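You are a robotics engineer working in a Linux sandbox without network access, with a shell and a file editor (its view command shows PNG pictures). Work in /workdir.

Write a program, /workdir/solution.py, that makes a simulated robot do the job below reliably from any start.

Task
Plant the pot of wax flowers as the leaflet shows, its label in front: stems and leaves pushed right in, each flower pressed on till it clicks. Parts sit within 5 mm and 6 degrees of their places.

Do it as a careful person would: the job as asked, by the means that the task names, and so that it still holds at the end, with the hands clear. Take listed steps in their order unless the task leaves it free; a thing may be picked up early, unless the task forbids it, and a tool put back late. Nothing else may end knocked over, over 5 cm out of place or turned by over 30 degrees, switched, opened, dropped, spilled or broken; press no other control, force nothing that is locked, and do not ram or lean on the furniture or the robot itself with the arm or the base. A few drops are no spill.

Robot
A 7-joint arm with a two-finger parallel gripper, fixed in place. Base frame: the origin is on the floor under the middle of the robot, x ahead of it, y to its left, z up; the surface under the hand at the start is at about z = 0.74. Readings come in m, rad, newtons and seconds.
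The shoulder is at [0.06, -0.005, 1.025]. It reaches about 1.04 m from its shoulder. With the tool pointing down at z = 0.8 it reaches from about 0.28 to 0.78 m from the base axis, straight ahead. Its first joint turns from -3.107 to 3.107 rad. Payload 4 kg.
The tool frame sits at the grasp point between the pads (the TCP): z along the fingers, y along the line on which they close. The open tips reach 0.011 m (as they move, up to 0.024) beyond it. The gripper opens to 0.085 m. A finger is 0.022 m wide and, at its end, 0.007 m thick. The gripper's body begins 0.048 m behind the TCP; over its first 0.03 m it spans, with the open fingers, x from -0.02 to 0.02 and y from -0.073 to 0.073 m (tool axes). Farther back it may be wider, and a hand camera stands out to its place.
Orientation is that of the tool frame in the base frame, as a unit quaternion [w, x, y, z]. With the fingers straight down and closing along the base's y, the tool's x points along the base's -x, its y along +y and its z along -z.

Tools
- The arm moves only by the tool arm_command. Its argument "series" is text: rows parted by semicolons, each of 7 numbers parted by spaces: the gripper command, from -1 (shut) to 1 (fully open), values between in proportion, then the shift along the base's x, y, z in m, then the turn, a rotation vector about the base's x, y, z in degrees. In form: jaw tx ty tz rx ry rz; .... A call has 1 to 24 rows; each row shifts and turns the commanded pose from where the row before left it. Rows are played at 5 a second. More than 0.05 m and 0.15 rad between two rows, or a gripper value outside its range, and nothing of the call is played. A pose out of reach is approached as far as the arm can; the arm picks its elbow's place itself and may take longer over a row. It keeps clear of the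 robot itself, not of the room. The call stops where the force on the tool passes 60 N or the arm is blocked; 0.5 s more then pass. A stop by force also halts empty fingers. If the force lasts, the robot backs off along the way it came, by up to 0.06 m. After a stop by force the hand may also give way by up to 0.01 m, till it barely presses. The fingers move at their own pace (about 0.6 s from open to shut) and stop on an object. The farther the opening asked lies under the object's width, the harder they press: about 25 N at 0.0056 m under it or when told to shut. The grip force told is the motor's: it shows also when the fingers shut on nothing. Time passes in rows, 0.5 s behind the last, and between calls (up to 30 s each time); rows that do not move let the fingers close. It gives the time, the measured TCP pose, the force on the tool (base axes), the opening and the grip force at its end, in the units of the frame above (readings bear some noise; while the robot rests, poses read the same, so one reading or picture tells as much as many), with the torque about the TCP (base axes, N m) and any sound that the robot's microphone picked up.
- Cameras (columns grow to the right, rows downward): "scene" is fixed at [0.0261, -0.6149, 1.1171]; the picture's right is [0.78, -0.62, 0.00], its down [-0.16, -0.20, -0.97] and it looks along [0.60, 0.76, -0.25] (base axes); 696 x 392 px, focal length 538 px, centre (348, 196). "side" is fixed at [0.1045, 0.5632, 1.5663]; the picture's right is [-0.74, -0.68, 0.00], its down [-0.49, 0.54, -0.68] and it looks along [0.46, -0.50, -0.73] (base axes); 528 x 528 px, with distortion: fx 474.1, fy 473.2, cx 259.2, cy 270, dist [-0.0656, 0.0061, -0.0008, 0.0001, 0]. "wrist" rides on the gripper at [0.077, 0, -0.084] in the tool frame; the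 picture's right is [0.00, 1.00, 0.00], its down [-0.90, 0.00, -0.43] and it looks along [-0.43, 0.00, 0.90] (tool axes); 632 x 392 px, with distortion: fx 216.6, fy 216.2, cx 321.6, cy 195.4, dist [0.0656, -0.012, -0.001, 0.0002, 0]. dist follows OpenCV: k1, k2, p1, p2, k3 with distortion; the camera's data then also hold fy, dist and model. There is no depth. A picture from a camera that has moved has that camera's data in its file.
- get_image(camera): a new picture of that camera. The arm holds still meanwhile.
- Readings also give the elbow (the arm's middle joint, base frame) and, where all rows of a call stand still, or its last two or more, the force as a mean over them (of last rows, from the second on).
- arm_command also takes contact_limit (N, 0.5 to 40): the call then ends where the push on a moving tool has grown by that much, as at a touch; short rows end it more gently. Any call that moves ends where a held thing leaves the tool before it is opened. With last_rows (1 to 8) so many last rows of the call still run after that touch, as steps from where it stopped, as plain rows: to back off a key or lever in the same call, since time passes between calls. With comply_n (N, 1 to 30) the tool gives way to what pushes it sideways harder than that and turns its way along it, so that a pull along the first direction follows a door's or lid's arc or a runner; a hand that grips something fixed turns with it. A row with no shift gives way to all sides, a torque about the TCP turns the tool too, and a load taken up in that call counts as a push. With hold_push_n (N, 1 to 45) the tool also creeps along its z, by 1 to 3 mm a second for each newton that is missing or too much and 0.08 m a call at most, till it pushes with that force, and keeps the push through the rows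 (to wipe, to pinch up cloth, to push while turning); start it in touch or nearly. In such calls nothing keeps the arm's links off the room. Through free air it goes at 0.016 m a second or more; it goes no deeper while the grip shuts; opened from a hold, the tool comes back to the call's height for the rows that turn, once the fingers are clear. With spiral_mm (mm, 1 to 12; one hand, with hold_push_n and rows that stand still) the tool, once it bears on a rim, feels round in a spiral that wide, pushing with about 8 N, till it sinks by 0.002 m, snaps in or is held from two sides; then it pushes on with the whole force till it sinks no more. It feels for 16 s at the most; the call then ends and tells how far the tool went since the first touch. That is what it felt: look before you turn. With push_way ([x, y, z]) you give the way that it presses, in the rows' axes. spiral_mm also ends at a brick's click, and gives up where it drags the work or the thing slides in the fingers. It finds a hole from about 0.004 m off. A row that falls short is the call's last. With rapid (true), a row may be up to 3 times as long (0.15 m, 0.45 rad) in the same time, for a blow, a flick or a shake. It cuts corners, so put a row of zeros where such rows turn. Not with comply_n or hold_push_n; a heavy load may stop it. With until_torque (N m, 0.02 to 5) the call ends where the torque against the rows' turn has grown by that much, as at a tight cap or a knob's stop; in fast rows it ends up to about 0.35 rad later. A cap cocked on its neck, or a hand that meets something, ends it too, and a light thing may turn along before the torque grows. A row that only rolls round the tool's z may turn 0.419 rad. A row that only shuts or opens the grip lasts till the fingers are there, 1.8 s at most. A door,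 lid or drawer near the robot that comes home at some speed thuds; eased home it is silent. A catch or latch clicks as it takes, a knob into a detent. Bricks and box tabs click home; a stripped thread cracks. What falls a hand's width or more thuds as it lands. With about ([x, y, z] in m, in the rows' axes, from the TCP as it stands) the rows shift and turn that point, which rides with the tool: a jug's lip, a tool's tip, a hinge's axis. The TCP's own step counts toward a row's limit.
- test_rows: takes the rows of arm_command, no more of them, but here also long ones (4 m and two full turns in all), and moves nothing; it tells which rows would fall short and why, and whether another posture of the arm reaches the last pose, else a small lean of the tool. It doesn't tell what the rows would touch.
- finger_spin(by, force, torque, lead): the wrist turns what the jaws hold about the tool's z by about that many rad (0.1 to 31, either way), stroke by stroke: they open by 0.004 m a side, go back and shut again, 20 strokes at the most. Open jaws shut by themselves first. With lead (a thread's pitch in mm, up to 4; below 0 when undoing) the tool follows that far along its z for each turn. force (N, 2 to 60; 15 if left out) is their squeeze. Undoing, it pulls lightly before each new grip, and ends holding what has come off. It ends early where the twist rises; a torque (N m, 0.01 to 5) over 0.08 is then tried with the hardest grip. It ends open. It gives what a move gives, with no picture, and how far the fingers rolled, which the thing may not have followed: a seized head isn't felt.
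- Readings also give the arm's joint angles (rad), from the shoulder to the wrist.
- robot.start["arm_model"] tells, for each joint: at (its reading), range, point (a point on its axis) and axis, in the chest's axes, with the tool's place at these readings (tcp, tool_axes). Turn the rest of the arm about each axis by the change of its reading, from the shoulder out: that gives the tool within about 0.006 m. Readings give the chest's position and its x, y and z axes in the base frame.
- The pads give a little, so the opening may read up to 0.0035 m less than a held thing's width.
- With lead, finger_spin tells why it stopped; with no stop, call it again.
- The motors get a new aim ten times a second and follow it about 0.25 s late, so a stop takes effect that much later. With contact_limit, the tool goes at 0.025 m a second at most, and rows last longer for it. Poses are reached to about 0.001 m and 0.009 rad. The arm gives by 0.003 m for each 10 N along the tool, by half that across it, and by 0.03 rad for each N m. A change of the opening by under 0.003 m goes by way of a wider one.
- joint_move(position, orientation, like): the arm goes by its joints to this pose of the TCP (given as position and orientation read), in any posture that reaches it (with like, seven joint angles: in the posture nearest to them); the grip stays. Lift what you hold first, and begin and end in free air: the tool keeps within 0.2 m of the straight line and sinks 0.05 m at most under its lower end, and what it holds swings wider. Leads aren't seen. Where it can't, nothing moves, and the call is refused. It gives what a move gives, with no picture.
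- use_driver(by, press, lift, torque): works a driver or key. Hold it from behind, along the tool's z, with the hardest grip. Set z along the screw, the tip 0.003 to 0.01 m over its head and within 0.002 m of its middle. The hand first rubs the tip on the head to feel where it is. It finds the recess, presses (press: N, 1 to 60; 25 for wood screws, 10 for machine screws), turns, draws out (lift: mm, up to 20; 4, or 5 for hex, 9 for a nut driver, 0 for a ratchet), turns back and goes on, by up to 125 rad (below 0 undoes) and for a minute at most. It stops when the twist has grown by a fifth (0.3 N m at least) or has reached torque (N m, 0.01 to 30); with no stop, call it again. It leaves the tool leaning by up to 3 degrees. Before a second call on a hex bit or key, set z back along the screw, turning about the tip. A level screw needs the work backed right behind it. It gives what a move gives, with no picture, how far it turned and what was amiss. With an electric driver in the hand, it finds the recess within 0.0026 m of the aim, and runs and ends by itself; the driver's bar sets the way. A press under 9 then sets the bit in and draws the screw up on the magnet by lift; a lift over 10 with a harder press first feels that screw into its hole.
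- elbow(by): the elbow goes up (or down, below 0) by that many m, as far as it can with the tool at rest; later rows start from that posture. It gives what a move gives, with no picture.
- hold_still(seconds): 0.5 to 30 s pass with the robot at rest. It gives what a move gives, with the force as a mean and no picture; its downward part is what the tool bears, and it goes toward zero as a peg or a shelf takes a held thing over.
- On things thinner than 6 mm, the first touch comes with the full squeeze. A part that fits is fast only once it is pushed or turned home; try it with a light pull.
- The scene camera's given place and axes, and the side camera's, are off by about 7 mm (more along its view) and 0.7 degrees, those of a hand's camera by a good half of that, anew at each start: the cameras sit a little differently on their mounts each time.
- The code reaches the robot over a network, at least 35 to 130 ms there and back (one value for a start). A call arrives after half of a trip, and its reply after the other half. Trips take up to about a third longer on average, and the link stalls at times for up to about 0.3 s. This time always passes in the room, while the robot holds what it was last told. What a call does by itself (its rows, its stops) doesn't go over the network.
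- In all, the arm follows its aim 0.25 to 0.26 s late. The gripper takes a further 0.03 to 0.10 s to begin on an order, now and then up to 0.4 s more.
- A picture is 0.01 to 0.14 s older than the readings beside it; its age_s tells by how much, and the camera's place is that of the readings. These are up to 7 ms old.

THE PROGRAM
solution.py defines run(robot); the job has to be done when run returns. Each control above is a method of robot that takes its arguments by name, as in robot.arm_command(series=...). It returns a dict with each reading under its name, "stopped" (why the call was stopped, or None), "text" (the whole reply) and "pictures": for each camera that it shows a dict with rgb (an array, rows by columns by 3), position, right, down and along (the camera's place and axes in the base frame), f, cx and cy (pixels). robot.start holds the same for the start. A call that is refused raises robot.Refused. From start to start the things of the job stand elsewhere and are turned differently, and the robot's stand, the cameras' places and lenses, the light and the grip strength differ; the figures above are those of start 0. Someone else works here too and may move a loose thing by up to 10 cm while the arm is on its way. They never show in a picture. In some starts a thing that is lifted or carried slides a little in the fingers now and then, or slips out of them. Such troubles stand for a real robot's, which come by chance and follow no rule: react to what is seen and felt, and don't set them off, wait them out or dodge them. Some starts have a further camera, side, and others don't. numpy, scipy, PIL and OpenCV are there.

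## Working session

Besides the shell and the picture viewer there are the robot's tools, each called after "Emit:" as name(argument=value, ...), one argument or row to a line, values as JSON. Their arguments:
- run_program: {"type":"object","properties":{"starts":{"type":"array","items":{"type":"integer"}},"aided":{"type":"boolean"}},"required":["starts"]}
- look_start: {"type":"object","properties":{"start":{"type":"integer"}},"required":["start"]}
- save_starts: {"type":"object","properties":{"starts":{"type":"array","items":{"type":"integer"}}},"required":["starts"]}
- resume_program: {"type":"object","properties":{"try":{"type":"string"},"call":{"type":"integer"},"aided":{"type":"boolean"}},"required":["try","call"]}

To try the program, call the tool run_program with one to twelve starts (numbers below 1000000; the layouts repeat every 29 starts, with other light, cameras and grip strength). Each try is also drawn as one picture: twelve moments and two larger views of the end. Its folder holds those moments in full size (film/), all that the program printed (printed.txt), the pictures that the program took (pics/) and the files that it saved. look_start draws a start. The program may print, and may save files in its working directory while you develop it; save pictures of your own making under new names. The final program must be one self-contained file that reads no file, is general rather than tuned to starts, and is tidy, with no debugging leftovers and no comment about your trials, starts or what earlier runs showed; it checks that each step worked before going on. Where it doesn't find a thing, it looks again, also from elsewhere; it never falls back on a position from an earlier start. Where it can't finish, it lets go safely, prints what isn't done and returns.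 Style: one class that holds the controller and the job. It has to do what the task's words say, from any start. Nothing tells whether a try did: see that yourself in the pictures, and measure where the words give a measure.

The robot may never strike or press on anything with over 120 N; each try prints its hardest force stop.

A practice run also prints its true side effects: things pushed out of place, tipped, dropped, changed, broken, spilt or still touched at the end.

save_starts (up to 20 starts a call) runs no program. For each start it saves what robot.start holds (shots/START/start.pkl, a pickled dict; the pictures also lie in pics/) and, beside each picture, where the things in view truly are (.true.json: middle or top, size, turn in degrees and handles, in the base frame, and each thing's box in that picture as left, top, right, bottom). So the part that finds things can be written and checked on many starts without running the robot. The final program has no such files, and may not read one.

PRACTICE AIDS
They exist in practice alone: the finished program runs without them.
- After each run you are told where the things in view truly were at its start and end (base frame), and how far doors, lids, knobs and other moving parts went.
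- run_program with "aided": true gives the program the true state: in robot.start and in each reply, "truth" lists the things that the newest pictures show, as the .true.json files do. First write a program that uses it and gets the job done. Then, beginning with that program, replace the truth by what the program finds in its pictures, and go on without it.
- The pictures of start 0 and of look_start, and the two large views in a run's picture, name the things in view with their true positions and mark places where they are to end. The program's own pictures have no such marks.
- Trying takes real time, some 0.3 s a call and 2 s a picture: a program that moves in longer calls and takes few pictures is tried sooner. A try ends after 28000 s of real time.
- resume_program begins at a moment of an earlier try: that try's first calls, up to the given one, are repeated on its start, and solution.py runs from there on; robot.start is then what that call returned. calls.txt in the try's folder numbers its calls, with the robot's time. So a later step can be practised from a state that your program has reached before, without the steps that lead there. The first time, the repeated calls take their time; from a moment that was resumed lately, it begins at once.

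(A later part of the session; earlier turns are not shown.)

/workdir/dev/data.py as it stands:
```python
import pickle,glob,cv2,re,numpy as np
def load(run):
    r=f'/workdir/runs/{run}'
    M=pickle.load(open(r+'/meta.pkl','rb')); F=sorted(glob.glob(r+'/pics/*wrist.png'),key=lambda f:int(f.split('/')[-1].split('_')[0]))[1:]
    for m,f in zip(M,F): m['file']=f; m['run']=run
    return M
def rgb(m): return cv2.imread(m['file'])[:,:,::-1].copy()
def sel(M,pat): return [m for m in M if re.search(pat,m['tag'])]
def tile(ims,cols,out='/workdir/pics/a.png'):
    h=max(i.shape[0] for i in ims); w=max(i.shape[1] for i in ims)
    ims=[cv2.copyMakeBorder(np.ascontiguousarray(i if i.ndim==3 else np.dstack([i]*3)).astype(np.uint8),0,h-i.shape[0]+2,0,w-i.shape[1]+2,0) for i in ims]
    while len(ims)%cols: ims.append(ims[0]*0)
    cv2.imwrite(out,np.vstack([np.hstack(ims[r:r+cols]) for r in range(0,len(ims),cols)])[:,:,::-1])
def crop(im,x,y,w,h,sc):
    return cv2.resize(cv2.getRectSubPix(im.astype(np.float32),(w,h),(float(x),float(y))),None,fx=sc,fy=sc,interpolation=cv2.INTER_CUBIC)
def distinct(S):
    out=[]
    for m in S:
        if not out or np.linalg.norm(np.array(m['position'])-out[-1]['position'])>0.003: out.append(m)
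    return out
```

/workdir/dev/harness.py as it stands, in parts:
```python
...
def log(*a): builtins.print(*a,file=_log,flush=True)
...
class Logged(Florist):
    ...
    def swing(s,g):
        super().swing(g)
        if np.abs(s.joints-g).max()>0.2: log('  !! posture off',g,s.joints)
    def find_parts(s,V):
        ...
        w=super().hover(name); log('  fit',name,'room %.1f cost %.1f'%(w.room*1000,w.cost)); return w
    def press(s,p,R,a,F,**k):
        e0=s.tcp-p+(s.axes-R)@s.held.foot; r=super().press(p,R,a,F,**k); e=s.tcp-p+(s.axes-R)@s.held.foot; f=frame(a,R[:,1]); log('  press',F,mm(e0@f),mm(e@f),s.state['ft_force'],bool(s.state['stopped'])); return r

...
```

```bash
cd /workdir; sed -n 400,760p src/d_see.py
```

```text
            tries.append((self.contrast(views, self.body_of(turned), 0.25), turned))
        self.debug("turn", [(round(float(g)), int(np.arccos(t.axis[2]) / DEG)) for g, t in tries])
        best = max(tries, key=lambda one: one[0])[1]
        part.foot, part.axis = best.foot, best.axis

    def find_head(self, views, kind):
        """The head of this kind, taken to stand upright, if the views show it."""
        low, high = self.masked(views, pot=True), self.masked(views)
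        for walled, view in zip(low, high):
            soil = np.zeros_like(view.free)
            self.blot(view, soil, circle(self.pot, UP, RIM_INNER - 0.004, 24), 1)
            view.free &= walled.free | soil
        shades = [np.maximum(self.shade(view, kind), (kind not in TINTS) * self.shade(view, "sprig")) for view in views]
        raised, peaks = self.footprint(self.holder) | self.footprint(self.pot_hull()), []
        for height in np.arange(0.018, 0.22, 0.012):
            seen, where = (low, self.field) if height < 0.02 else (high, raised)
            plan = self.consensus(seen, shades, height, 2)
            score = (ring_mean(plan, 0, 0.018) - ring_mean(plan, 0.028, 0.04)) * where
            peaks.append((score.max() - 0.5 * height, self.on_grid(summit(score), height)))
        score, middle = max(peaks, key=lambda peak: peak[0])
        part = loose_part(kind, middle - UP * 0.018, UP, steady=middle[2] < self.table + 0.02)
        support = self.refine(part, self.clear_of(views, part))
        part.steady = False
        self.debug(kind, score, support)
        return part if score > 0.2 else None

    def find_standing(self, views, kind):
        """A further stem of this kind that stands in the holder, found by its collar; or None."""
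        collars = self.plan_of(views, "sprig", HOLDER_FLOOR + GRIP_AT[kind], 2) * self.footprint(self.holder)
        collars = cv2.filter2D(collars, -1, disc(0.005) / disc(0.005).sum())
        for other in self.loose:
            collars[self.footprint(circle(other.foot, UP, 0.02, 12)) > 0] = 0
        part = loose_part(kind, self.on_grid(summit(collars), HOLDER_FLOOR), UP, steady=True)
        views = self.clear_of(views, part)
        support = self.refine(part, views)
        gains = {other: self.contrast(views, self.body_of(loose_part(other, part.foot, part.axis)), 0.3)
                 for other in LENGTH if family(other) == "stem"}
        self.debug("standing", kind, collars.max(), support, gains)
        return part if collars.max() > 0.6 and support > 0.5 and max(gains, key=gains.get) == kind else None

    @staticmethod
    def longest_line(points):
        """The two ends of the longest unbroken straight run among points, or None."""
        best, ends, random = 9, None, np.random.default_rng(0)
        for first in points[random.integers(len(points), size=300)] if len(points) else ():
            rays = points - first
            reach = np.linalg.norm(rays, axis=1)
            rays, reach = rays[reach < 0.16], reach[reach < 0.16]
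            if not (reach > 0.035).any():
                continue
            way = unit(random.choice(rays[reach > 0.035]))
            along = rays @ way
            along = np.sort(along[reach ** 2 - along ** 2 < 0.0035 ** 2])
            run = max(np.split(along, np.flatnonzero(np.diff(along) > 0.014) + 1), key=np.ptp)
            score = len(np.unique(run // 0.004)) + 0.01 * len(run)
            if score > best:
                best, ends = score, first + np.outer(run[[0, -1]], way)
        return ends

    def name_rod(self, views, ends, kinds, known=None):
        """The stem or leaf of these kinds that fits the views best along a line, or None."""
        tries = []
        for kind, (low, top), from_top in product(sorted(set(kinds)), (ends, ends[::-1]), (True, False)):
            axis = unit(top - low)
            part = loose_part(kind, top - axis * LENGTH[kind] if from_top else low, axis)
            clear = self.clear_of(views, known or part)
            self.refine(part, clear, 0.006)
            if min(part.foot[2], (part.foot + part.axis * LENGTH[kind])[2]) > self.table - 0.01:
                self.come_to_rest(part)
                support = self.refine(part, clear)
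                tries.append((self.contrast(clear, self.body_of(part), 0.4), support, part))
        gain, support, part = max(tries, key=lambda one: one[0], default=(0, 0, None))
        self.debug("rod", ends, [(t[2].kind, round(float(t[0])), round(t[1], 2)) for t in tries])
        return part if gain > 20 and support > 0.5 else None

    def find_rods(self, views, kinds):
        """Adds those of these stems and leaves to the loose parts that the views show, the low ones first."""
        for heights in (np.array([0.005]), np.arange(0.005, 0.21, 0.004)):
            if not kinds:
                return
            low, high = self.masked(views, pot=True), self.masked(views)
            points = np.vstack([self.on_grid(np.argwhere(
                self.field * self.plan_of(low if height < 0.05 else high, "sprig", height, 2) > 0.6), height)
                for height in heights])
            for _ in range(8):
                ends = self.longest_line(points) if kinds else None
                if ends is None:
                    break
                part, spent = self.name_rod(views, ends, kinds), np.c_[np.linspace(*ends, 50), np.zeros(50)]
                if part is not None:
                    self.loose.append(part)
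                    kinds.remove(part.kind)
                    spent = np.vstack([spent, self.spheres(part.kind, part.foot, part.axis)])
                points = points[(cdist(points, spent[:, :3]) - spent[:, 3]).min(1) > 0.006]

    def find_parts(self, views):
        """Lists the loose parts anew; tells whether all were found that are still needed."""
        views = [self.without(view, self.backdrop) for view in views]
        needed = [step[0] for step in STEPS if step not in self.planted]
        self.loose, rods = [], [kind for kind in needed if family(kind) != "head"]
        for kind in needed:
            part = self.find_standing(views, kind) if family(kind) == "stem" else None
            if part is not None:
                self.loose.append(part)
                rods.remove(kind)
        self.find_rods(views, rods)
        for kind in sorted(needed, key=lambda kind: kind not in TINTS):
            part = self.find_head(views, kind) if family(kind) == "head" else None
            if part is not None:
                self.loose.append(part)
        return len(self.loose) == len(needed)

    # ------------------------------------------------------------ looking around

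    def views_of(self, target, distance, ways, count=None):
        """Views of a target from the first free ones of these ways: heading from outward and pitch, in degrees."""
        views = []
        for heading, pitch in ways:
            if len(views) != count and self.viewpoint(target, distance, self.outward(target) + heading * DEG, pitch * DEG):
                views.append(self.look())
        return views

    def overlook(self, bearing, reach, pitch, distance=0.42):
        """A view from high up of the table at this bearing and distance from the robot."""
        return self.views_of(np.r_[self.shoulder[:2], self.table] + reach * level(bearing), distance, [(180, pitch)])

    def seek_pot(self):
        """Looks from side to side for the pot; gives its rough place."""
        first, views = self.outward(self.tcp if self.pot is None else self.pot), []
        for swing in (0, 30, -30, 60, -60, 90, -90):
            views += self.overlook(first + swing * DEG, 0.57, 106, 0.48)
            if views:
                self.orient(views, first + swing * DEG)
                place = self.spot_pot(views)
                if place is not None:
                    return place
        raise Setback("the pot was not seen")

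    def place_pot(self, place):
        """Takes the pot to be about here. If it was moved, then this is now where it belongs."""
        if self.pot is None or np.linalg.norm(place - self.pot) > 0.02:
            self.home = place
        self.pot = place

    def measure_pot(self, others=()):
        """Measures the pot from all round, and which way its label faces; gives the views."""
        height = 0.08 if len(self.planted) > 4 else 0.0
        views = self.views_of(self.pot, 0.18 + height, ((250, 55), (180, 60), (110, 55), (40, 60)))
        self.pot_lost = len(views) < 2 or not self.fit_pot(views)
        if self.pot_lost:
            raise Setback("the pot could not be measured")
        self.mount_doubt = 0.2
        if not self.planted:
            views += self.views_of(self.pot, 0.28, ((30, 33), (330, 33)), count=1)
            score = self.label_score([*views, *others], self.pot, self.pot_yaw)
            self.debug("label", score)
            self.pot_yaw += np.pi * (score < -0.03)
        return views

    def survey(self):
        """Finds everything on the table anew, each time from slightly other places."""
        self.grip(0.006)
        middle = self.outward(self.seek_pot() if self.pot_lost else self.pot)
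        side, views = np.sign(self.outward(self.tcp) - middle + 1e-9), []
        self.surveys += 1
        aside = (0.0, 0.0, 1.0, -1.0)[self.surveys % 4]
        for reach, pitch, bearings in SURVEY:
            for bearing in bearings:
                views += self.overlook(middle + (side * bearing + 5 * aside) * DEG, reach + 0.02 * abs(aside), pitch)
        self.orient(views, middle)
        place = self.spot_pot(views)
        if place is None:
            self.pot_lost = True
            raise Setback("the pot was not seen")
        rim = self.pot_body(place, 0.0, rings=False)
        self.align(self.masked(views), rim, [*SHIFTS[:2] * 0.005, *MOUNT_ERRORS * self.mount_doubt])
        self.place_pot(rim.place)
        self.map_furniture(views)
        complete = self.find_parts(views)
        views += self.measure_pot(views)
        if not complete:
            self.find_parts(views + self.views_of(self.pot - UP * 0.05, 0.3, ((320, 40), (260, 40), (180, 50), (100, 40))))
        self.stale = False

    def lose(self, part, reason):
        """Forgets a loose part that is not as it was taken to be."""
        self.loose, self.stale = [other for other in self.loose if other is not part], True
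        raise Setback(f"the {part.kind} {reason}")

    def inspect(self, part):
        """Measures from close by how a loose part lies."""
        head = family(part.kind) == "head"
        middle, things = part.foot + part.axis * LENGTH[part.kind] / 2, self.obstacles(part)
        distance, ways = 0.16 if head else 0.2, []
        things = things[np.linalg.norm(things[:, :3] - middle, axis=1) > 0.03]
        for pitch, heading in product((33, 55) if head else (55, 70), (300, 230, 130, 60, 180)):
            eye = self.camera_pose(middle, distance, self.outward(middle) + heading * DEG, pitch * DEG)
            if self.sight(eye[0] + eye[1] @ CAMERA_AT, middle, things) > 0.012:
                ways.append((heading, pitch))
        self.grip(0.006)
        views = self.views_of(middle, distance, ways + [(250, 80), (110, 80), (180, 80)], count=3)
        clear = self.clear_of(views, part)
        if head:
            self.refine(part, clear, 0.006, WIDE_REACHES)
            self.turn_head(part, clear)
        else:
            self.refine(part, clear, 0.006, WIDE_REACHES)
            found = self.name_rod(views, part.foot + np.outer([0, LENGTH[part.kind]], part.axis), [part.kind], part)
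            part.foot, part.axis = (found or part).foot, (found or part).axis
        self.come_to_rest(part)
        support = self.refine(part, clear)
        self.debug("inspected", part, support, len(views))
        if len(views) < 2 or support < 0.35:
            self.lose(part, "was not seen from close by")
        part.views = views

    def track(self, part, strict=True):
        """Corrects a loose part's pose from a new view; if strict, it must still be there."""
        views, seen = self.clear_of([self.look()], part), loose_part(part.kind, part.foot, part.axis, part.steady)
        support = self.refine(seen, views, reaches=WIDE_REACHES)
        moved = np.linalg.norm(seen.foot - part.foot + (seen.axis - part.axis) * GRIP_AT[part.kind])
        self.debug("tracked", seen, support, moved, strict)
        if strict and (support < 0.3 or moved > (0.006 if part.views else 0.012)):
            self.lose(part, "is not where it was")
        if part.views and (family(part.kind) == "head" or not part.steady):
            self.refine(part, self.clear_of(part.views, part) + views)
        elif support > 0.4:
            part.foot, part.axis = seen.foot, seen.axis

    def track_pot(self, view):
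        """Corrects the pot's pose from a view."""
        body = self.pot_body(self.pot, self.pot_yaw)
        support = self.align(self.masked([view]), body, [*SHIFTS[:2] * 0.0015, TURNS[2] * 0.008], WIDE_REACHES)
        self.debug("pot tracked", body, support)
        if support < 0.3:
            self.pot_lost = True
            raise Setback("the pot is not where it was")
        self.pot, self.pot_yaw = body.place, np.arctan2(body.axes[1, 0], body.axes[0, 0])

    def held_body(self, slide=0.0, swing=0.0):
        """The held part's body, had it slid toward its foot and swung about the grip by that much."""
        hold = self.held
        axis = turn(ACROSS * swing) @ hold.axis
        foot = hold.foot + hold.axis * hold.at - axis * (hold.at + slide)
        return self.part_body(hold.kind, self.tcp + self.axes @ foot, self.axes @ axis, self.axes @ np.cross(axis, ACROSS))

    def petal_drift(self, view):
        """By how many pixels the held head's petals have moved in the picture since it was taken."""
        pictures = []
        for one in (self.held.view, view):
            light = self.shade(one, "light")
            detail = blur(light, 1) - blur(light, 3)
            pictures.append(np.clip(128 + 50 * detail / np.sqrt(blur(detail ** 2, 6) + 1e-4), 0, 255).astype(np.uint8))
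        hold = self.held
        middle = self.tcp + self.axes @ (hold.foot + hold.axis * LENGTH[hold.kind] * 0.75)
        column, row = self.project(view, middle).astype(int)
        match = cv2.matchTemplate(pictures[1][row - 38:row + 39, column - 24:column + 25],
                                  pictures[0][row - 18:row + 19, column - 22:column + 23], cv2.TM_CCOEFF_NORMED).max(1)
        best = np.clip(match.argmax(), 1, len(match) - 2)
        before, peak, after = match[best - 1:best + 2]
        self.debug("drift", best - 20 + (after - before) / (4 * peak - 2 * before - 2 * after), peak)
        return abs(best - 20 + (after - before) / (4 * peak - 2 * before - 2 * after))

    def fit_rod(self, view, sliding, swinging):
        """Corrects the hold of a stem or leaf that may have slid or swung, if its foot shows against a clear ground."""
        hold, body = self.held, self.held_body()
        view = self.without(view, self.parts() + [0, 0, 0, 0.003])
        if sample(view.free, self.project(view, body.place + np.outer([-0.003, 0.003], body.axes[:, 2]))).min() < 0.99:
            return
        guesses = product(np.arange(-6, 7, 2) * 0.001 if sliding else [0], np.arange(-16, 17) * DEG if swinging else [0])
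        slide, swing = max(guesses, key=lambda guess: (
            self.contrast([view], self.held_body(*guess), 0.3) - 400 * abs(guess[0]) - 25 * abs(guess[1])))
        body = self.held_body(slide, swing)
        grip = body.axes[:, 2] * hold.at
        support = self.align([view], body, [
            self.axes[:, 1] * 0.0007, 0.01 * pivot(grip, body.axes[:, 1]), body.axes[:, 2] * 0.0015 * sliding,
            self.axes[:, 0] * 0.001 * sliding * swinging, 0.03 * pivot(grip, self.axes[:, 1]) * swinging], (2.5, 1.5, 1))
        self.debug("hold", support, slide, swing / DEG, ((body.place - self.tcp) @ self.axes - hold.foot) * 1000)
        if support > 0.4:
            hold.foot, hold.axis = (body.place - self.tcp) @ self.axes, body.axes[:, 2] @ self.axes

    def track_hold(self, view):
        """Follows a part that shifts in the fingers. A head or leaf that shifts far has to be taken anew."""
        hold = self.held
        if family(hold.kind) == "head":
            slid = self.petal_drift(view) > 2.5
        else:
            self.fit_rod(view, sliding=hold.kind != "leaf", swinging=True)
            slid = hold.kind == "leaf" and np.linalg.norm(hold.axis - hold.first_axis) > 8 * DEG
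        if slid:
            raise Setback(f"the {hold.kind} has slid in the fingers")

    def planted_body(self, step, across=None, proud=0.0, lean=0.0):
        """The body of a planted part that stands proud of its seat and leans outward by that much."""
        foot, axis = self.seat(*step)
        middle = self.socket(step[1])[0] - axis * (SOCKET_DEPTH - proud) / 2
        leaning = turn(level(self.pot_yaw + SOCKETS[step[1]][0] + np.pi / 2) * lean)
        return self.part_body(step[0], middle + leaning @ (foot + axis * proud - middle), leaning @ axis, across,
                              hidden=SOCKET_DEPTH - proud + 0.002)

    def fit_planted(self, views, step, doubt, *guess):
        """Fits a planted part whose height is in that much doubt. Gives its body and the share of its outline seen."""
        body, (mouth, axis) = self.planted_body(step, *guess), self.socket(step[1])
        arm = mouth - axis * SOCKET_DEPTH / 2 - body.place
        moves = [*(0.025 * pivot(arm, way) for way in body.axes.T[:2]), *SHIFTS[:2] * 0.0005,
                 axis * doubt, np.r_[0, 0, 0, body.axes[:, 2] * 0.1 * (step[0] == "leaf")]]
        return body, self.align(self.masked(views, step, stem_step(step[1])), body, moves, WIDE_REACHES)

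    def verify(self, step, views=()):
        """Makes sure that a part is in its seat, from new views if these do not show it; gives the views that do."""
        foot, axis = self.seat(*step)
        top = foot + axis * (LENGTH[step[0]] - 0.015)
        for ways in (None, ((250, 55), (130, 55), (190, 60), (40, 60)), ((300, 45), (60, 45), (180, 75), (220, 70))):
            if ways:
                self.grip(0.006)
                views = self.views_of(top, 0.16, ways, count=2)
            body, support = self.fit_planted(views, step, 0.002) if views else (None, 0.0)
            self.debug("verify", step, body, support)
            if support > 0.3 and abs((body.place - foot) @ axis) < 0.005:
                return views
        self.planted.remove(step)
        self.stale = True
        raise Setback(f"the {step[0]} is not in its place")

    def stem_top(self, views, name):
        """The tip of the peg on a planted stem."""
        step = stem_step(name)
        body, support = self.fit_planted(views, step, 0.0007)
        self.debug("stem top", step, body, support)
        if support < 0.3:
            raise Setback(f"the {step[0]} is not to be seen in its socket")
        return body.place + body.axes[:, 2] * LENGTH[step[0]]

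    def measure_blade(self, name):
        """The normal of a planted leaf's blade, and how far the leaf stands proud of its seat."""
        step = ("leaf", name)
        foot, axis = self.seat(*step)
        inward = (np.arctan2(-axis[1], -axis[0]) - self.outward(foot)) / DEG
        self.grip(0.006)
        views = self.views_of(foot + axis * BLADE_AT, 0.16, [(inward + swing, pitch) for swing, pitch in (
            (0, 65), (50, 35), (-50, 35), (25, 60), (-25, 60))], count=3)
        clear = self.masked(views, step)
        guesses = sorted(product(circle(np.zeros(3), axis, 1.0, 24)[:12], np.arange(0, 0.025, 0.006), np.array([1, 3, 6]) * DEG),
                         key=lambda guess: -self.contrast(clear, self.planted_body(step, *guess), 0.25))
        body, support = max((self.fit_planted(views, step, 0.003, *guess) for guess in guesses[:6]), key=lambda fit: fit[1])
        self.debug("blade", step, body, support, len(views))
        if support < 0.25:
            self.planted.remove(step)
            self.stale = True
            raise Setback("the leaf is not in its socket")
        return unit(np.cross(axis, np.cross(body.axes[:, 1], axis))), (body.place - foot) @ axis
```

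```bash
cd /workdir; for d in runs/028_*; do echo "== $d"; grep -E '##|!!|refused|move pot|found|^(long|leaf)|set down|Error' $d/log.txt | cut -c1-140; done
```

```text
== runs/028_start1
  !! posture off [ 0.1007 -0.0027  0.      1.8816  0.      0.9922 -0.    ] [ 0.469 -0.014  0.372  1.89   0.005  0.993 -0.003]
  !! posture off [ 0.1007 -0.0027  0.      1.8816  0.      0.9922 -0.    ] [ 0.469 -0.014  0.372  1.89   0.005  0.993 -0.003]
  !! posture off [-0.388  -0.0027  0.      1.8816  0.      0.9922 -0.    ] [ 0.202 -0.021  0.595  1.894  0.007  0.995  0.   ]
  !! posture off [-0.388  -0.0027  0.      1.8816  0.      0.9922 -0.    ] [ 0.208 -0.023  0.59   1.895  0.021  0.993 -0.014]
 found 12 True t51 c37 p13 12 views
move pot 22 [0.0 0.0 0.0] t81 c50 p18
move pot 7 [-0.0 0.0 0.0] t122 c71 p24
long stem t164 c93 p30 lean 20 at 0.143 skew 0 room 38.3 cost 0.0
TypeError: Logged.press() takes 5 positional arguments but 6 were given
== runs/028_start10
  !! posture off [-0.0386 -0.0027  0.      1.8822  0.      0.9915 -0.    ] [-0.237  0.005 -0.201  1.874  0.007  0.995 -0.01 ]
  !! posture off [-0.0386 -0.0027  0.      1.8822  0.      0.9915 -0.    ] [-0.239  0.005 -0.199  1.874  0.002  0.995  0.005]
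  !! posture off [ 0.4501 -0.0027  0.      1.8822 -0.      0.9915  0.    ] [ 0.017  0.012 -0.431  1.866  0.003  0.997  0.   ]
  !! posture off [ 0.4501 -0.0027  0.      1.8822 -0.      0.9915  0.    ] [ 0.016  0.012 -0.429  1.866  0.002  0.997  0.   ]
  !! posture off [ 0.9388 -0.0027  0.      1.8822 -0.      0.9915 -0.    ] [ 0.278  0.021 -0.667  1.862  0.021  0.993 -0.012]
  !! posture off [ 0.9388 -0.0027  0.      1.8822 -0.      0.9915 -0.    ] [ 0.278  0.023 -0.667  1.862  0.021  0.993 -0.012]
 found 12 True t54 c39 p13 12 views
move pot -100 [0.0 0.0 -0.0] t86 c55 p18
long stem t136 c80 p24 lean 10 at 0.143 skew 0 room 30.6 cost 0.0
TypeError: Logged.press() takes 5 positional arguments but 6 were given
== runs/028_start12
  !! posture off [ 0.0191 -0.0026  0.      1.8814  0.      0.9923 -0.    ] [ 0.387 -0.017  0.37   1.897  0.005  0.988  0.   ]
  !! posture off [ 0.0191 -0.0026  0.      1.8814  0.      0.9923 -0.    ] [ 0.389 -0.017  0.37   1.895  0.007  0.988 -0.002]
  !! posture off [-0.4696 -0.0026  0.      1.8814  0.      0.9923 -0.    ] [ 0.127 -0.024  0.593  1.899  0.016  0.991 -0.007]
  !! posture off [-0.4696 -0.0026  0.      1.8814  0.      0.9923 -0.    ] [ 0.127 -0.026  0.593  1.899  0.017  0.991 -0.009]
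 found 12 True t54 c40 p13 12 views
move pot 108 [-0.0 0.0 0.0] t82 c52 p18
long stem t121 c74 p24 lean 20 at 0.143 skew 0 room 38.1 cost 0.0
    inhand !![-3.1 0.6 -4.0] tilt 0/0 w 0.0128
TypeError: Logged.press() takes 5 positional arguments but 6 were given
== runs/028_start13
  !! posture off [ 0.1489 -0.0028  0.      1.8812  0.      0.9927 -0.    ] [ 0.522 -0.016  0.377  1.894  0.007  0.99   0.003]
  !! posture off [ 0.1489 -0.0028  0.      1.8812  0.      0.9927 -0.    ] [ 0.524 -0.016  0.377  1.894  0.007  0.99   0.002]
  !! posture off [-0.3398 -0.0028  0.      1.8812  0.      0.9927 -0.    ] [ 0.257 -0.023  0.597  1.895  0.012  0.993 -0.003]
  !! posture off [-0.3398 -0.0028  0.      1.8812  0.      0.9927 -0.    ] [ 0.258 -0.023  0.597  1.895  0.014  0.993 -0.003]
 found 12 True t49 c37 p13 12 views
move pot -85 [0.0 0.0 0.0] t79 c51 p18
long stem t125 c72 p24 lean 10 at 0.143 skew 0 room 39.9 cost 0.1
    inhand !![0.2 0.1 -5.3] tilt 2/2 w 0.0127
    inhand !![-0.4 0.1 -11.4] tilt 1/0 w 0.0127
    inhand !![-1.0 -0.3 -13.8] tilt 1/1 w 0.0127
## Setback: the arm did not get to its place.
  set down [0.358 0.523 0.745] [ 0.17 -0.95  0.26] t153 c98 p32
  refused joint_move it found no way there; nothing moved
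  !! posture off [ 0.2516  0.0071  0.      2.1462  0.      0.2988 -0.    ] [ 0.557 -0.003  0.311  2.159 -0.005  0.295  0.009]
  !! posture off [ 0.2516  0.0071  0.      2.1462  0.      0.2988 -0.    ] [ 0.559 -0.003  0.309  2.159  0.     0.295  0.003]
  !! posture off [-0.2022  0.0071  0.      2.1462  0.      0.2988 -0.    ] [ 0.3   -0.009  0.513  2.159 -0.026  0.305  0.035]
  !! posture off [-0.2022  0.0071  0.      2.1462  0.      0.2988 -0.    ] [ 0.302 -0.009  0.513  2.157 -0.023  0.305  0.031]
 found 12 True t231 c147 p44 12 views
long stem t260 c160 p49 lean 40 at 0.143 skew 0 room 19.0 cost 0.0
TypeError: Logged.press() takes 5 positional arguments but 6 were given
== runs/028_start16
  !! posture off [ 0.026  -0.0028  0.      1.8815  0.      0.9923 -0.    ] [ 0.394 -0.017  0.372  1.895  0.003  0.99   0.005]
  !! posture off [ 0.026  -0.0028  0.      1.8815  0.      0.9923 -0.    ] [ 0.394 -0.017  0.372  1.895  0.005  0.99   0.003]
  !! posture off [-0.4627 -0.0028  0.      1.8815  0.      0.9923 -0.    ] [ 0.133 -0.023  0.597  1.895  0.009  0.993 -0.002]
  !! posture off [-0.4627 -0.0028  0.      1.8815  0.      0.9923 -0.    ] [ 0.131 -0.023  0.599  1.895  0.009  0.993  0.002]
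 found 11 False t48 c37 p13 12 views
    orange head False [ 0.361 -0.001  0.74 ] !![16.9 9.3 0.0] tilt 0/0
 found 11 False t100 c60 p22 21 views
    orange head False [ 0.362 -0.001  0.74 ] !![17.8 9.1 0.0] tilt 0/0
move pot -96 [-0.0 0.0 -0.0] t100 c60 p22
long stem t149 c80 p28 lean 20 at 0.143 skew 0 room 41.8 cost 0.0
TypeError: Logged.press() takes 5 positional arguments but 6 were given
== runs/028_start18
  !! posture off [-0.5384 -0.0025  0.      1.8816  0.      0.9919 -0.    ] [-0.126 -0.014  0.421  1.892 -0.002  0.991  0.014]
  !! posture off [-0.5384 -0.0025  0.      1.8816  0.      0.9919 -0.    ] [-0.126 -0.016  0.419  1.892  0.     0.991  0.012]
  !! posture off [-1.0271 -0.0025  0.      1.8816 -0.      0.9919  0.    ] [-0.372 -0.023  0.656  1.897  0.012  0.993  0.002]
  !! posture off [-1.0271 -0.0025  0.      1.8816 -0.      0.9919  0.    ] [-0.37  -0.023  0.654  1.897  0.016  0.993 -0.01 ]
 found 12 True t54 c39 p13 12 views
move pot 76 [0.0 0.0 0.0] t83 c51 p18
long stem t127 c72 p24 lean 0 at 0.143 skew 0 room 29.9 cost 0.0
TypeError: Logged.press() takes 5 positional arguments but 6 were given
== runs/028_start19
  !! posture off [-0.1086 -0.0026  0.      1.8812  0.      0.9925 -0.    ] [ 0.293 -0.016  0.405  1.894  0.007  0.99  -0.002]
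  !! posture off [-0.1086 -0.0026  0.      1.8812  0.      0.9925 -0.    ] [ 0.295 -0.016  0.403  1.894  0.009  0.99  -0.002]
  !! posture off [-0.5973 -0.0026  0.      1.8812  0.      0.9925 -0.    ] [ 0.035 -0.023  0.63   1.897  0.016  0.995 -0.01 ]
  !! posture off [-0.5973 -0.0026  0.      1.8812  0.      0.9925 -0.    ] [ 0.035 -0.021  0.63   1.895  0.016  0.995 -0.007]
 found 12 True t57 c40 p13 12 views
move pot -110 [-0.0 -0.0 0.0] t88 c53 p18
move pot -66 [-0.0 -0.0 0.0] t133 c74 p24
long stem t176 c96 p30 lean 0 at 0.143 skew 0 room 31.1 cost 0.0
TypeError: Logged.press() takes 5 positional arguments but 6 were given
== runs/028_start2
  !! posture off [ 0.9239 -0.0407  0.      2.1932 -0.      0.2997  0.    ] [ 0.679 -0.035 -0.236  2.183 -0.026  0.304  0.03 ]
  !! posture off [ 0.9239 -0.0407  0.      2.1932 -0.      0.2997  0.    ] [ 0.679 -0.035 -0.234  2.183 -0.031  0.304  0.035]
  !! posture off [-0.0011 -0.0027  0.      1.8814  0.      0.9924 -0.    ] [-0.218  0.005 -0.218  1.873  0.005  0.995 -0.003]
  !! posture off [-0.0011 -0.0027  0.      1.8814  0.      0.9924 -0.    ] [-0.22   0.005 -0.216  1.873  0.003  0.995  0.   ]
  !! posture off [ 0.4875 -0.0027  0.      1.8814  0.      0.9924 -0.    ] [ 0.038  0.012 -0.449  1.868  0.007  0.997  0.   ]
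  !! posture off [ 0.4875 -0.0027  0.      1.8814  0.      0.9924 -0.    ] [ 0.037  0.012 -0.449  1.868  0.005  0.997  0.   ]
  !! posture off [ 0.9762 -0.0027  0.      1.8814  0.      0.9924 -0.    ] [ 0.295  0.017 -0.682  1.864  0.014  0.993 -0.002]
  !! posture off [ 0.9762 -0.0027  0.      1.8814  0.      0.9924 -0.    ] [ 0.293  0.017 -0.682  1.864  0.014  0.991 -0.002]
 found 12 True t56 c39 p13 12 views
move pot -88 [0.0 0.0 0.0] t85 c51 p18
long stem t130 c71 p24 lean 10 at 0.143 skew 0 room 37.3 cost 0.0
TypeError: Logged.press() takes 5 positional arguments but 6 were given
== runs/028_start4
  !! posture off [-0.4185 -0.0028  0.      1.8813  0.      0.9925 -0.    ] [-0.019 -0.012  0.405  1.888  0.003  0.998  0.005]
  !! posture off [-0.4185 -0.0028  0.      1.8813  0.      0.9925 -0.    ] [-0.019 -0.012  0.403  1.888  0.005  0.998  0.003]
  !! posture off [-0.9072 -0.0028  0.      1.8813  0.      0.9925 -0.    ] [-0.269 -0.024  0.639  1.897  0.014  0.993 -0.005]
  !! posture off [-0.9072 -0.0028  0.      1.8813  0.      0.9925 -0.    ] [-0.267 -0.024  0.637  1.897  0.016  0.993 -0.007]
 found 12 True t51 c37 p13 12 views
leaf t82 c50 p18 lean 105 at 0.026 skew 0 room 17.3 cost 0.6
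  set down [ 0.555 -0.361  0.745] [-0.81  0.59 -0.  ] t102 c63 p22
move pot -10 [-0.0 -0.0 -0.0] t118 c71 p22
long stem t162 c93 p28 lean 0 at 0.143 skew 0 room 31.7 cost 0.0
TypeError: Logged.press() takes 5 positional arguments but 6 were given
== runs/028_start5
  !! posture off [-0.0267 -0.0027  0.      1.8818  0.      0.9919 -0.    ] [-0.232  0.003 -0.202  1.874  0.003  0.991 -0.003]
  !! posture off [-0.0267 -0.0027  0.      1.8818  0.      0.9919 -0.    ] [-0.232  0.003 -0.202  1.874  0.     0.991  0.   ]
  !! posture off [ 0.462  -0.0027  0.      1.8818  0.      0.9919 -0.    ] [ 0.023  0.012 -0.435  1.868  0.002  0.995  0.003]
  !! posture off [ 0.462  -0.0027  0.      1.8818  0.      0.9919 -0.    ] [ 0.023  0.012 -0.433  1.868  0.     0.995  0.005]
  !! posture off [ 0.9507 -0.0027  0.      1.8818  0.      0.9919 -0.    ] [ 0.284  0.017 -0.67   1.866  0.019  0.99  -0.009]
  !! posture off [ 0.9507 -0.0027  0.      1.8818  0.      0.9919 -0.    ] [ 0.283  0.017 -0.67   1.866  0.017  0.99  -0.009]
 found 12 True t56 c39 p13 12 views
move pot -11 [-0.0 0.0 0.0] t84 c50 p18
move pot -7 [-0.0 -0.0 0.0] t127 c72 p24
long stem t169 c95 p30 lean 10 at 0.143 skew 0 room 38.7 cost 0.1
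    inhand !![-0.3 0.9 -6.4] tilt 2/1 w 0.013
    inhand !![-0.3 0.8 -10.2] tilt 1/1 w 0.013
    inhand !![-0.3 0.7 -10.5] tilt 0/2 w 0.013
TypeError: Logged.press() takes 5 positional arguments but 6 were given
== runs/028_start6
  !! posture off [-0.4805 -0.0027  0.      1.8814  0.      0.9924 -0.    ] [-0.079 -0.014  0.41   1.89  -0.002  0.995  0.007]
  !! posture off [-0.4805 -0.0027  0.      1.8814  0.      0.9924 -0.    ] [-0.079 -0.016  0.41   1.892  0.     0.993  0.009]
  !! posture off [-0.9692 -0.0027  0.      1.8814  0.      0.9924 -0.    ] [-0.323 -0.028  0.644  1.902  0.017  0.988 -0.005]
  !! posture off [-0.9692 -0.0027  0.      1.8814  0.      0.9924 -0.    ] [-0.323 -0.028  0.644  1.902  0.017  0.988 -0.005]
 found 12 True t51 c39 p13 12 views
leaf t82 c51 p18 lean 90 at 0.058 skew 0 room 36.8 cost 0.0
  set down [0.605 0.071 0.745] [-0.99 -0.13 -0.  ] t100 c64 p22
move pot 110 [0.0 0.0 -0.0] t113 c71 p22
move pot 64 [-0.0 -0.0 0.0] t151 c92 p28
long stem t195 c116 p34 lean 0 at 0.143 skew 0 room 28.8 cost 0.0
    inhand !![-0.6 -0.4 -5.5] tilt 1/1 w 0.0126
TypeError: Logged.press() takes 5 positional arguments but 6 were given
== runs/028_start9
  !! posture off [-0.5841 -0.0029  0.      1.8808  0.      0.9932 -0.    ] [-0.166 -0.016  0.417  1.892  0.01   0.993 -0.005]
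  !! posture off [-0.5841 -0.0029  0.      1.8808  0.      0.9932 -0.    ] [-0.164 -0.016  0.415  1.892  0.012  0.993 -0.007]
  !! posture off [-1.0728 -0.0029  0.      1.8808  0.      0.9932 -0.    ] [-0.414 -0.026  0.658  1.899  0.014  0.991 -0.002]
  !! posture off [-1.0728 -0.0029  0.      1.8808  0.      0.9932 -0.    ] [-0.412 -0.026  0.658  1.899  0.014  0.991 -0.002]
 found 12 True t53 c40 p13 12 views
leaf t82 c53 p18 lean -120 at 0.058 skew 0 room 13.1 cost 0.6
  set down [ 0.54  -0.126  0.745] [-0.9  -0.43 -0.  ] t97 c66 p22
move pot -107 [0.0 0.0 0.0] t109 c73 p22
long stem t158 c96 p28 lean 0 at 0.143 skew 0 room 29.8 cost 0.0
TypeError: Logged.press() takes 5 positional arguments but 6 were given
```

```bash
cd /workdir; for n in 13 5 6 12 1; do echo "== $n"; sed -n '/^long stem/,$p' runs/028_start$n/log.txt | grep -v -E 'File|\^|~|posture|self\.|if ' | head -24| cut -c1-140; done
```

```text
== 13
long stem t125 c72 p24 lean 10 at 0.143 skew 0 room 39.9 cost 0.1
    tracked [-0.7 -0.2 0.1] tilt 1/1 0.93 moved 1.9 t134 c77 p25
    tracked [-1.0 -0.1 0.2] tilt 1/1 0.93 moved 0.3 t135 c79 p26
    tracked [0.1 -0.1 -0.0] tilt 1/1 0.76 moved 1.3 t137 c82 p27
    hold 0.88 slide -2 swing 0 [-2.   0.2 -1.2]
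    inhand [-0.1 0.1 -1.9] tilt 2/2 w 0.0127
    pot [0.4 0.2 -0.6] -0.6 0.87 t146 c90 p30
    hold 0.79 slide -4 swing 2 [ 2.8 -0.3 -4.3]
    inhand !![0.2 0.1 -5.3] tilt 2/2 w 0.0127
  fit centre room 60.0 cost 0.0
    pot [0.2 0.3 -0.6] -0.6 0.88 t148 c92 p31
    hold 0.89 slide -6 swing 1 [ 1.  -0.1 -6.6]
    inhand !![-0.4 0.1 -11.4] tilt 1/0 w 0.0127
    pot [0.1 0.3 -0.6] -0.6 0.90 t149 c94 p32
    hold 0.91 slide -2 swing 1 [ 1.4  0.9 -2.1]
    inhand !![-1.0 -0.3 -13.8] tilt 1/1 w 0.0127
## Setback: the arm did not get to its place.
   t152 c97 p32
  set down [0.358 0.523 0.745] [ 0.17 -0.95  0.26] t153 c98 p32
  refused joint_move it found no way there; nothing moved
  press 2 [0.5 -0.8 20.3] [-1.4 -0.0 -10.2] [-0.7, 0.1, 0.6] False
    pot score [0.76 0.04]
    leaflet 0.81
    holder 0.75
== 5
long stem t169 c95 p30 lean 10 at 0.143 skew 0 room 38.7 cost 0.1
    tracked [0.6 0.4 -0.1] tilt 1/1 0.94 moved 0.6 t177 c100 p31
    tracked [0.9 0.6 -0.1] tilt 1/1 0.96 moved 0.3 t178 c102 p32
    tracked [0.6 0.4 -0.1] tilt 1/1 0.92 moved 0.3 t181 c105 p33
    hold 0.96 slide 0 swing 0 [-0.5  0.2  0. ]
    inhand [-0.3 0.9 -0.4] tilt 1/2 w 0.013
    pot [-0.5 -0.3 -0.3] -0.1 0.86 t188 c112 p36
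    hold 0.90 slide -6 swing 2 [ 2.   0.5 -6.8]
    inhand !![-0.3 0.9 -6.4] tilt 2/1 w 0.013
  fit centre room 60.0 cost 0.0
    pot [-0.2 -0.3 -0.3] -0.1 0.88 t190 c114 p37
    hold 0.94 slide -4 swing 1 [ 0.8  0.2 -3.9]
    inhand !![-0.3 0.8 -10.2] tilt 1/1 w 0.013
    pot [-0.4 0.1 -0.3] -0.1 0.89 t192 c116 p38
    hold 0.93 slide 0 swing 0 [-1.   0.2  0.2]
    inhand !![-0.3 0.7 -10.5] tilt 0/2 w 0.013
Traceback (most recent call last):
TypeError: Logged.press() takes 5 positional arguments but 6 were given

== 6
long stem t195 c116 p34 lean 0 at 0.143 skew 0 room 28.8 cost 0.0
    tracked [-0.3 -0.3 0.0] tilt 1/1 0.93 moved 0.4 t203 c121 p35
    tracked [-0.7 -0.3 -0.0] tilt 1/1 0.95 moved 0.3 t204 c123 p36
    tracked [-1.2 -0.3 -0.0] tilt 1/1 0.94 moved 0.5 t208 c128 p37
    hold 0.86 slide -6 swing 1 [ 1.2 -0.9 -5.6]
    inhand !![-0.6 -0.4 -5.5] tilt 1/1 w 0.0126
    pot [0.4 0.8 -0.5] -0.1 0.88 t215 c135 p40
    hold 0.95 slide 6 swing 0 [-0.5  0.2  6.4]
    inhand [-1.0 0.2 1.2] tilt 0/0 w 0.0126
  fit centre room 60.0 cost 0.0
    pot [0.5 0.5 -0.5] -0.1 0.86 t217 c138 p41
    hold 0.96 slide 0 swing 1 [ 0.3 -0.6 -0. ]
    inhand [-0.8 -0.7 1.0] tilt 0/0 w 0.0126
    pot [0.5 0.7 -0.5] 0.0 0.84 t219 c140 p42
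    hold 0.96 slide 0 swing 1 [-0.3  0.3  0.1]
    inhand [-1.0 -0.1 0.9] tilt 0/0 w 0.0126
Traceback (most recent call last):
TypeError: Logged.press() takes 5 positional arguments but 6 were given

== 12
long stem t121 c74 p24 lean 20 at 0.143 skew 0 room 38.1 cost 0.0
    tracked [0.2 0.3 -0.0] tilt 1/1 0.95 moved 0.5 t128 c79 p25
    tracked [0.3 0.3 -0.1] tilt 1/1 0.97 moved 0.1 t130 c82 p26
    tracked [-1.0 0.4 0.4] tilt 1/1 0.88 moved 1.2 t133 c85 p27
    hold 0.97 slide 0 swing 1 [ 0.7 -0.2 -0. ]
    inhand [-1.3 0.7 0.7] tilt 1/1 w 0.0128
    pot [-0.9 -0.8 -0.4] -0.3 0.88 t142 c93 p30
    hold 0.87 slide -6 swing 0 [-2.1  0.3 -5.6]
    inhand !![-3.1 0.6 -4.0] tilt 0/0 w 0.0128
  fit centre room 60.0 cost 0.0
    pot [-0.8 -0.6 -0.4] -0.3 0.89 t144 c95 p31
    hold 0.92 slide 6 swing 0 [3.  0.  5.3]
    inhand [-0.5 0.6 1.3] tilt 0/0 w 0.0128
    pot [-0.8 -0.4 -0.4] -0.3 0.89 t145 c97 p32
    hold 0.95 slide 0 swing 0 [-0.8 -0.3 -0.2]
    inhand [-1.0 0.7 0.8] tilt 0/0 w 0.0128
Traceback (most recent call last):
TypeError: Logged.press() takes 5 positional arguments but 6 were given

== 1
long stem t164 c93 p30 lean 20 at 0.143 skew 0 room 38.3 cost 0.0
    tracked [-0.7 0.2 0.3] tilt 1/1 0.93 moved 0.3 t172 c98 p31
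    tracked [0.3 -0.1 -0.1] tilt 1/1 0.97 moved 1.4 t173 c100 p32
    tracked [-1.1 -0.1 0.4] tilt 1/1 0.88 moved 1.6 t176 c103 p33
    hold 0.97 slide 0 swing 0 [ 0.4 -0.4  0.2]
    inhand [-1.3 0.1 0.4] tilt 1/2 w 0.0128
    pot [0.7 -0.1 -0.3] -0.3 0.83 t186 c111 p36
    hold 0.94 slide 0 swing 1 [ 1.8 -0.1 -0.1]
    inhand [-0.6 -0.4 -0.0] tilt 1/1 w 0.0128
  fit centre room 60.0 cost 0.0
    pot [0.7 -0.1 -0.3] -0.2 0.86 t188 c113 p37
    hold 0.93 slide 0 swing 0 [-0.   0.1 -0.4]
    inhand [-0.6 -0.4 0.6] tilt 0/0 w 0.0128
    pot [0.4 0.1 -0.3] -0.2 0.84 t190 c115 p38
    hold 0.91 slide 0 swing 0 [-0.6  0.1  0.1]
    inhand [-0.7 -0.3 0.9] tilt 0/0 w 0.0128
Traceback (most recent call last):
TypeError: Logged.press() takes 5 positional arguments but 6 were given
```

```bash
cd /workdir; cat dev/rp.py dev/at.py; cat /tmp/ed.py; cat dev/lf.sh; grep -c . runs/027_start0/log.txt; grep -E '^(long|medium|short)|hold|inhand' runs/027_start0/log.txt | head -40
```

```text
import sys,pickle,glob,cv2,os,time,numpy as np
sys.path.insert(0,'/workdir/dev')
from data import tile,crop
def replies(run):
    f=open(f'/workdir/runs/{run}/replies.pkl','rb'); R=[]
    while True:
        try: R.append(pickle.load(f))
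        except EOFError: return R
def picfiles(run): return sorted(glob.glob(f'/workdir/runs/{run}/pics/*wrist.png'),key=lambda f:int(f.split('/')[-1].split('_')[0]))
class Stop(BaseException): pass
class Replay:
    class Refused(Exception): pass
    def __init__(s,run,upto=None): s.R=replies(run); s.F=picfiles(run); s.start=s.R[0][2]; s.n=0; s.pics=0; s.upto=upto
    def __getattr__(s,name):
        def call(**k):
            s.n+=1
            if s.n>=len(s.R) or s.upto and s.n>s.upto: raise Stop()
            nm,kk,o=s.R[s.n]
            assert nm==name,(s.n,nm,name)
            if isinstance(o,str): raise s.Refused(o)
            if name=='get_image':
                s.pics+=1; o=dict(o,pictures={'wrist':dict(o['pictures']['wrist'],rgb=cv2.imread(s.F[s.pics])[:,:,::-1].copy())})
            return o
        return call
def module(run=None):
    src=open(f'/workdir/runs/{run}/solution.py' if run else '/workdir/solution.py').read().replace("open('log.txt','w')","open('/tmp/replay_log.txt','w')")
    g={'__name__':'sol'}; exec(compile(src,'sol','exec'),g); return g
KEEP=('state','opening','mount','mount_doubt','white','corner','table','pot','home','pot_yaw','backdrop','holder','field','bare','loose','planted','pushed','held','pot_lost','stale','surveys')
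def snapshots(run):
    """State of the controller just before each picture, by replay of the run's own program."""
    f=f'/tmp/snap_{run}.pkl'
    if os.path.exists(f): return pickle.load(open(f,'rb'))
    import copy,inspect
    g=module(run); S={}
    class Snap(g['Logged']):
        def look(s):
            v=super().look(); d={k:getattr(s,k) for k in KEEP}
            d['state']={k:x for k,x in s.state.items() if k!='pictures'}
            d['loose']=[g['SimpleNamespace'](**{**vars(p),'views':[],'seen':[w.n for w in p.views]}) for p in s.loose]; d['planted']=list(s.planted); d['pushed']=set(s.pushed)
            d['held']=s.held and g['SimpleNamespace'](**{**vars(s.held),'view':None,'seen':getattr(getattr(s.held,'view',None),'n',None)})
            d['by']=[fr.function for fr in inspect.stack(0)[1:6]]; d['call']=s.robot.n; d['T']=s.T; d['picture']={k:x for k,x in s.state['pictures']['wrist'].items() if k!='rgb'}
            S[v.n]=d; return v
    s=Snap(Replay(run))
    try: s.work()
    except Stop: pass
    except AssertionError as e: print('diverged',run,e)
    pickle.dump(S,open(f,'wb')); return S
if __name__=='__main__':
    for r in sys.argv[1:]: t=time.time(); print(r,len(snapshots(r)),round(time.time()-t))
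import sys; sys.path.insert(0,'/workdir/dev')
from rp import *
exec(compile(''.join(open(f'/workdir/src/{f}.py').read() for f in ('a_head','b_arm','c_plan','d_see','e_job')),'all','exec'))
np.set_printoptions(precision=4,suppress=True,linewidth=200)
def mm(v): return '['+' '.join('%.1f'%(x*1000) for x in v)+']'
class At(Florist):
    def __init__(s,run):
        s.run=run; s.S=snapshots(run); s.F=picfiles(run); s.D={}
        class R:
            start=replies(run)[0][2]
            def get_image(r,camera): return dict(s.S[s.n]['state'],pictures={'wrist':dict(s.S[s.n]['picture'],rgb=cv2.imread(s.F[s.n])[:,:,::-1].copy())})
        super().__init__(R())
    def goto(s,n):
        import copy
        s.n=n; s.__dict__.update({k:copy.deepcopy(s.S[n][k]) for k in KEEP}); s.T=s.S[n]['T']; v=s.look(); v.n=n; return v
    def debug(s,*a): s.D[a[0]]=a[1:]
    def near(s,kind,c): return min((t for t in s.T if t['kind']==kind),key=lambda t:np.linalg.norm(t['centre']-c),default=None)
    def by(s,name): return [n for n,d in s.S.items() if name in d['by']]
    def draw(s,v,bodies,half=(60,50),sc=4,at=None,gain=1.):
        c=s.project(v,at if at is not None else bodies[0].place+bodies[0].axes@np.vstack([p.points for p in bodies[0].pieces]).mean(0)).round()+.5
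        im=np.ascontiguousarray(crop(v.rgb*gain,*c,2*half[0],2*half[1],sc).clip(0,255).astype(np.uint8))
        for b in bodies:
            for pc,_,px,_,_ in s.outline(v,b):
                for q in (px-c+half)*sc-.5: cv2.circle(im,q.round().astype(int).tolist(),1,(255,0,255) if pc.shade=='green' else (0,255,255),-1)
        return im
def sub(f,old,new,count=1):
    p=f'/workdir/src/{f}.py'; s=open(p).read()
    assert old in s,(f,old)
    assert count==0 or s.count(old)==count,(f,old,s.count(old))
    open(p,'w').write(s.replace(old,new))
def between(f,a,b,new):
    p=f'/workdir/src/{f}.py'; s=open(p).read(); i=s.index(a); j=s.index(b,i) if b else len(s)
    open(p,'w').write(s[:i]+new+s[j:])
#!/bin/bash
# leaf stage of a log, compact
awk '/verify red head/ && !s {s=1; next} s' /workdir/runs/$1/log.txt | grep -v "^    pot \|verify.*head\|posture off" | cut -c1-140
308
    holder 0.72
long stem t116 c69 p24 lean 20 at 0.143 skew 0 room 36.6 cost 0.0
    hold 0.96 slide 0 swing 0 [-0.6 -1.2  0. ]
    inhand [0.5 0.5 -0.9] tilt 1/1 w 0.0124
    hold 0.96 slide 0 swing 0 [ 0.1  0.3 -0.3]
    inhand [0.2 0.1 -0.1] tilt 0/1 w 0.0124
    hold 0.97 slide 0 swing 0 [-0.2  0.5  0.7]
    inhand [-0.2 0.5 -0.5] tilt 1/0 w 0.0124
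medium stem t150 c99 p33 lean 10 at 0.108 skew 0 room 29.5 cost 0.0
    hold 0.95 slide 0 swing 1 [ 1.4 -0.5  0.1]
    inhand [0.1 0.3 -0.0] tilt 14/15 w 0.0123
    hold 0.94 slide 0 swing 0 [0.5 0.3 0.5]
    inhand [-0.3 0.6 -0.5] tilt 14/14 w 0.0123
    hold 0.95 slide -2 swing 0 [-0.9 -0.7 -1.2]
    inhand [-0.3 0.6 -1.2] tilt 14/14 w 0.0123
medium stem t183 c130 p42 lean 10 at 0.108 skew 0 room 42.9 cost 0.0
    hold 0.95 slide 0 swing 0 [-0.7  0.1 -0.1]
    inhand [-0.5 -0.1 -0.5] tilt 14/14 w 0.0125
    hold 0.88 slide 2 swing 3 [5.4 0.2 0.3]
    inhand [2.3 0.0 -0.1] tilt 12/14 w 0.0125
    hold 0.84 slide 0 swing -1 [-2.1 -0.1 -0.1]
    inhand [0.7 -0.3 0.1] tilt 15/16 w 0.0125
short stem t221 c163 p51 lean 0 at 0.073 skew 0 room 22.6 cost 0.0
    hold 0.94 slide 0 swing 0 [-0.9 -0.7 -0.2]
    inhand [-0.9 -0.6 -0.7] tilt 13/14 w 0.0126
    hold 0.94 slide 0 swing 1 [0.3 0.  0. ]
    inhand [-0.1 -1.0 -0.5] tilt 14/14 w 0.0126
    hold 0.93 slide 0 swing 1 [ 0.6  0.3 -0.1]
    inhand [0.2 -1.0 -0.6] tilt 15/14 w 0.0126
    hold 0.94 slide 0 swing 1 [ 1.  -0.3  0.2]
    inhand [-0.1 -0.1 -1.2] tilt 15/15 w 0.0126
    hold 0.93 slide 0 swing 0 [-0.7  0.3  0.1]
    inhand [0.1 -0.1 -0.4] tilt 13/14 w 0.0126
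short stem t262 c202 p63 lean 0 at 0.073 skew 0 room 37.5 cost 0.0
    hold 0.94 slide 0 swing 0 [-0.4 -0.9  0.3]
    inhand [0.4 -0.5 -0.2] tilt 14/14 w 0.0128
    hold 0.94 slide 0 swing 0 [ 0.   0.  -0.1]
    inhand [-0.4 -0.5 -0.1] tilt 14/14 w 0.0128
    hold 0.92 slide 0 swing 1 [ 0.2 -0.3  0.1]
    inhand [0.1 -0.5 -0.1] tilt 14/14 w 0.0128
```

```bash
cd /workdir; sed -i "s/    except AssertionError as e: print('diverged',run,e)/    except Exception as e: print('ended',run,repr(e)[:80])/" dev/rp.py
python - <<'E'
import re
s=open('/workdir/dev/harness.py').read()
s=s.replace("def press(s,p,R,a,F,**k):","def press(s,p,R,a,F,*q,**k):").replace("r=super().press(p,R,a,F,**k)","r=super().press(p,R,a,F,*q,**k)")
s=s.replace("if np.abs(s.joints-g).max()>0.2: log(","if np.abs(s.joints-g).max()>0.2 and abs(g[1])>0.1: log(")
open('/workdir/dev/harness.py','w').write(s)
E
(python dev/rp.py 028_start13 028_start6 028_start16 & python dev/rp.py 028_start5 028_start12 028_start1; wait); ls /tmp/snap_*
```

```text
ended 028_start5 TypeError('Logged.press() takes 5 positional arguments but 6 were given')
028_start5 38 12
ended 028_start12 TypeError('Logged.press() takes 5 positional arguments but 6 were given')
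028_start12 32 11
ended 028_start1 TypeError('Logged.press() takes 5 positional arguments but 6 were given')
028_start1 38 12
ended 028_start13 TypeError('Logged.press() takes 5 positional arguments but 6 were given')
028_start13 57 24
ended 028_start6 TypeError('Logged.press() takes 5 positional arguments but 6 were given')
028_start6 42 17
ended 028_start16 TypeError('Logged.press() takes 5 positional arguments but 6 were given')
028_start16 36 17
/tmp/snap_027_start0.pkl
/tmp/snap_027_start32.pkl
/tmp/snap_027_start44.pkl
/tmp/snap_027_start57.pkl
/tmp/snap_028_start1.pkl
/tmp/snap_028_start12.pkl
/tmp/snap_028_start13.pkl
/tmp/snap_028_start16.pkl
/tmp/snap_028_start5.pkl
/tmp/snap_028_start6.pkl
```

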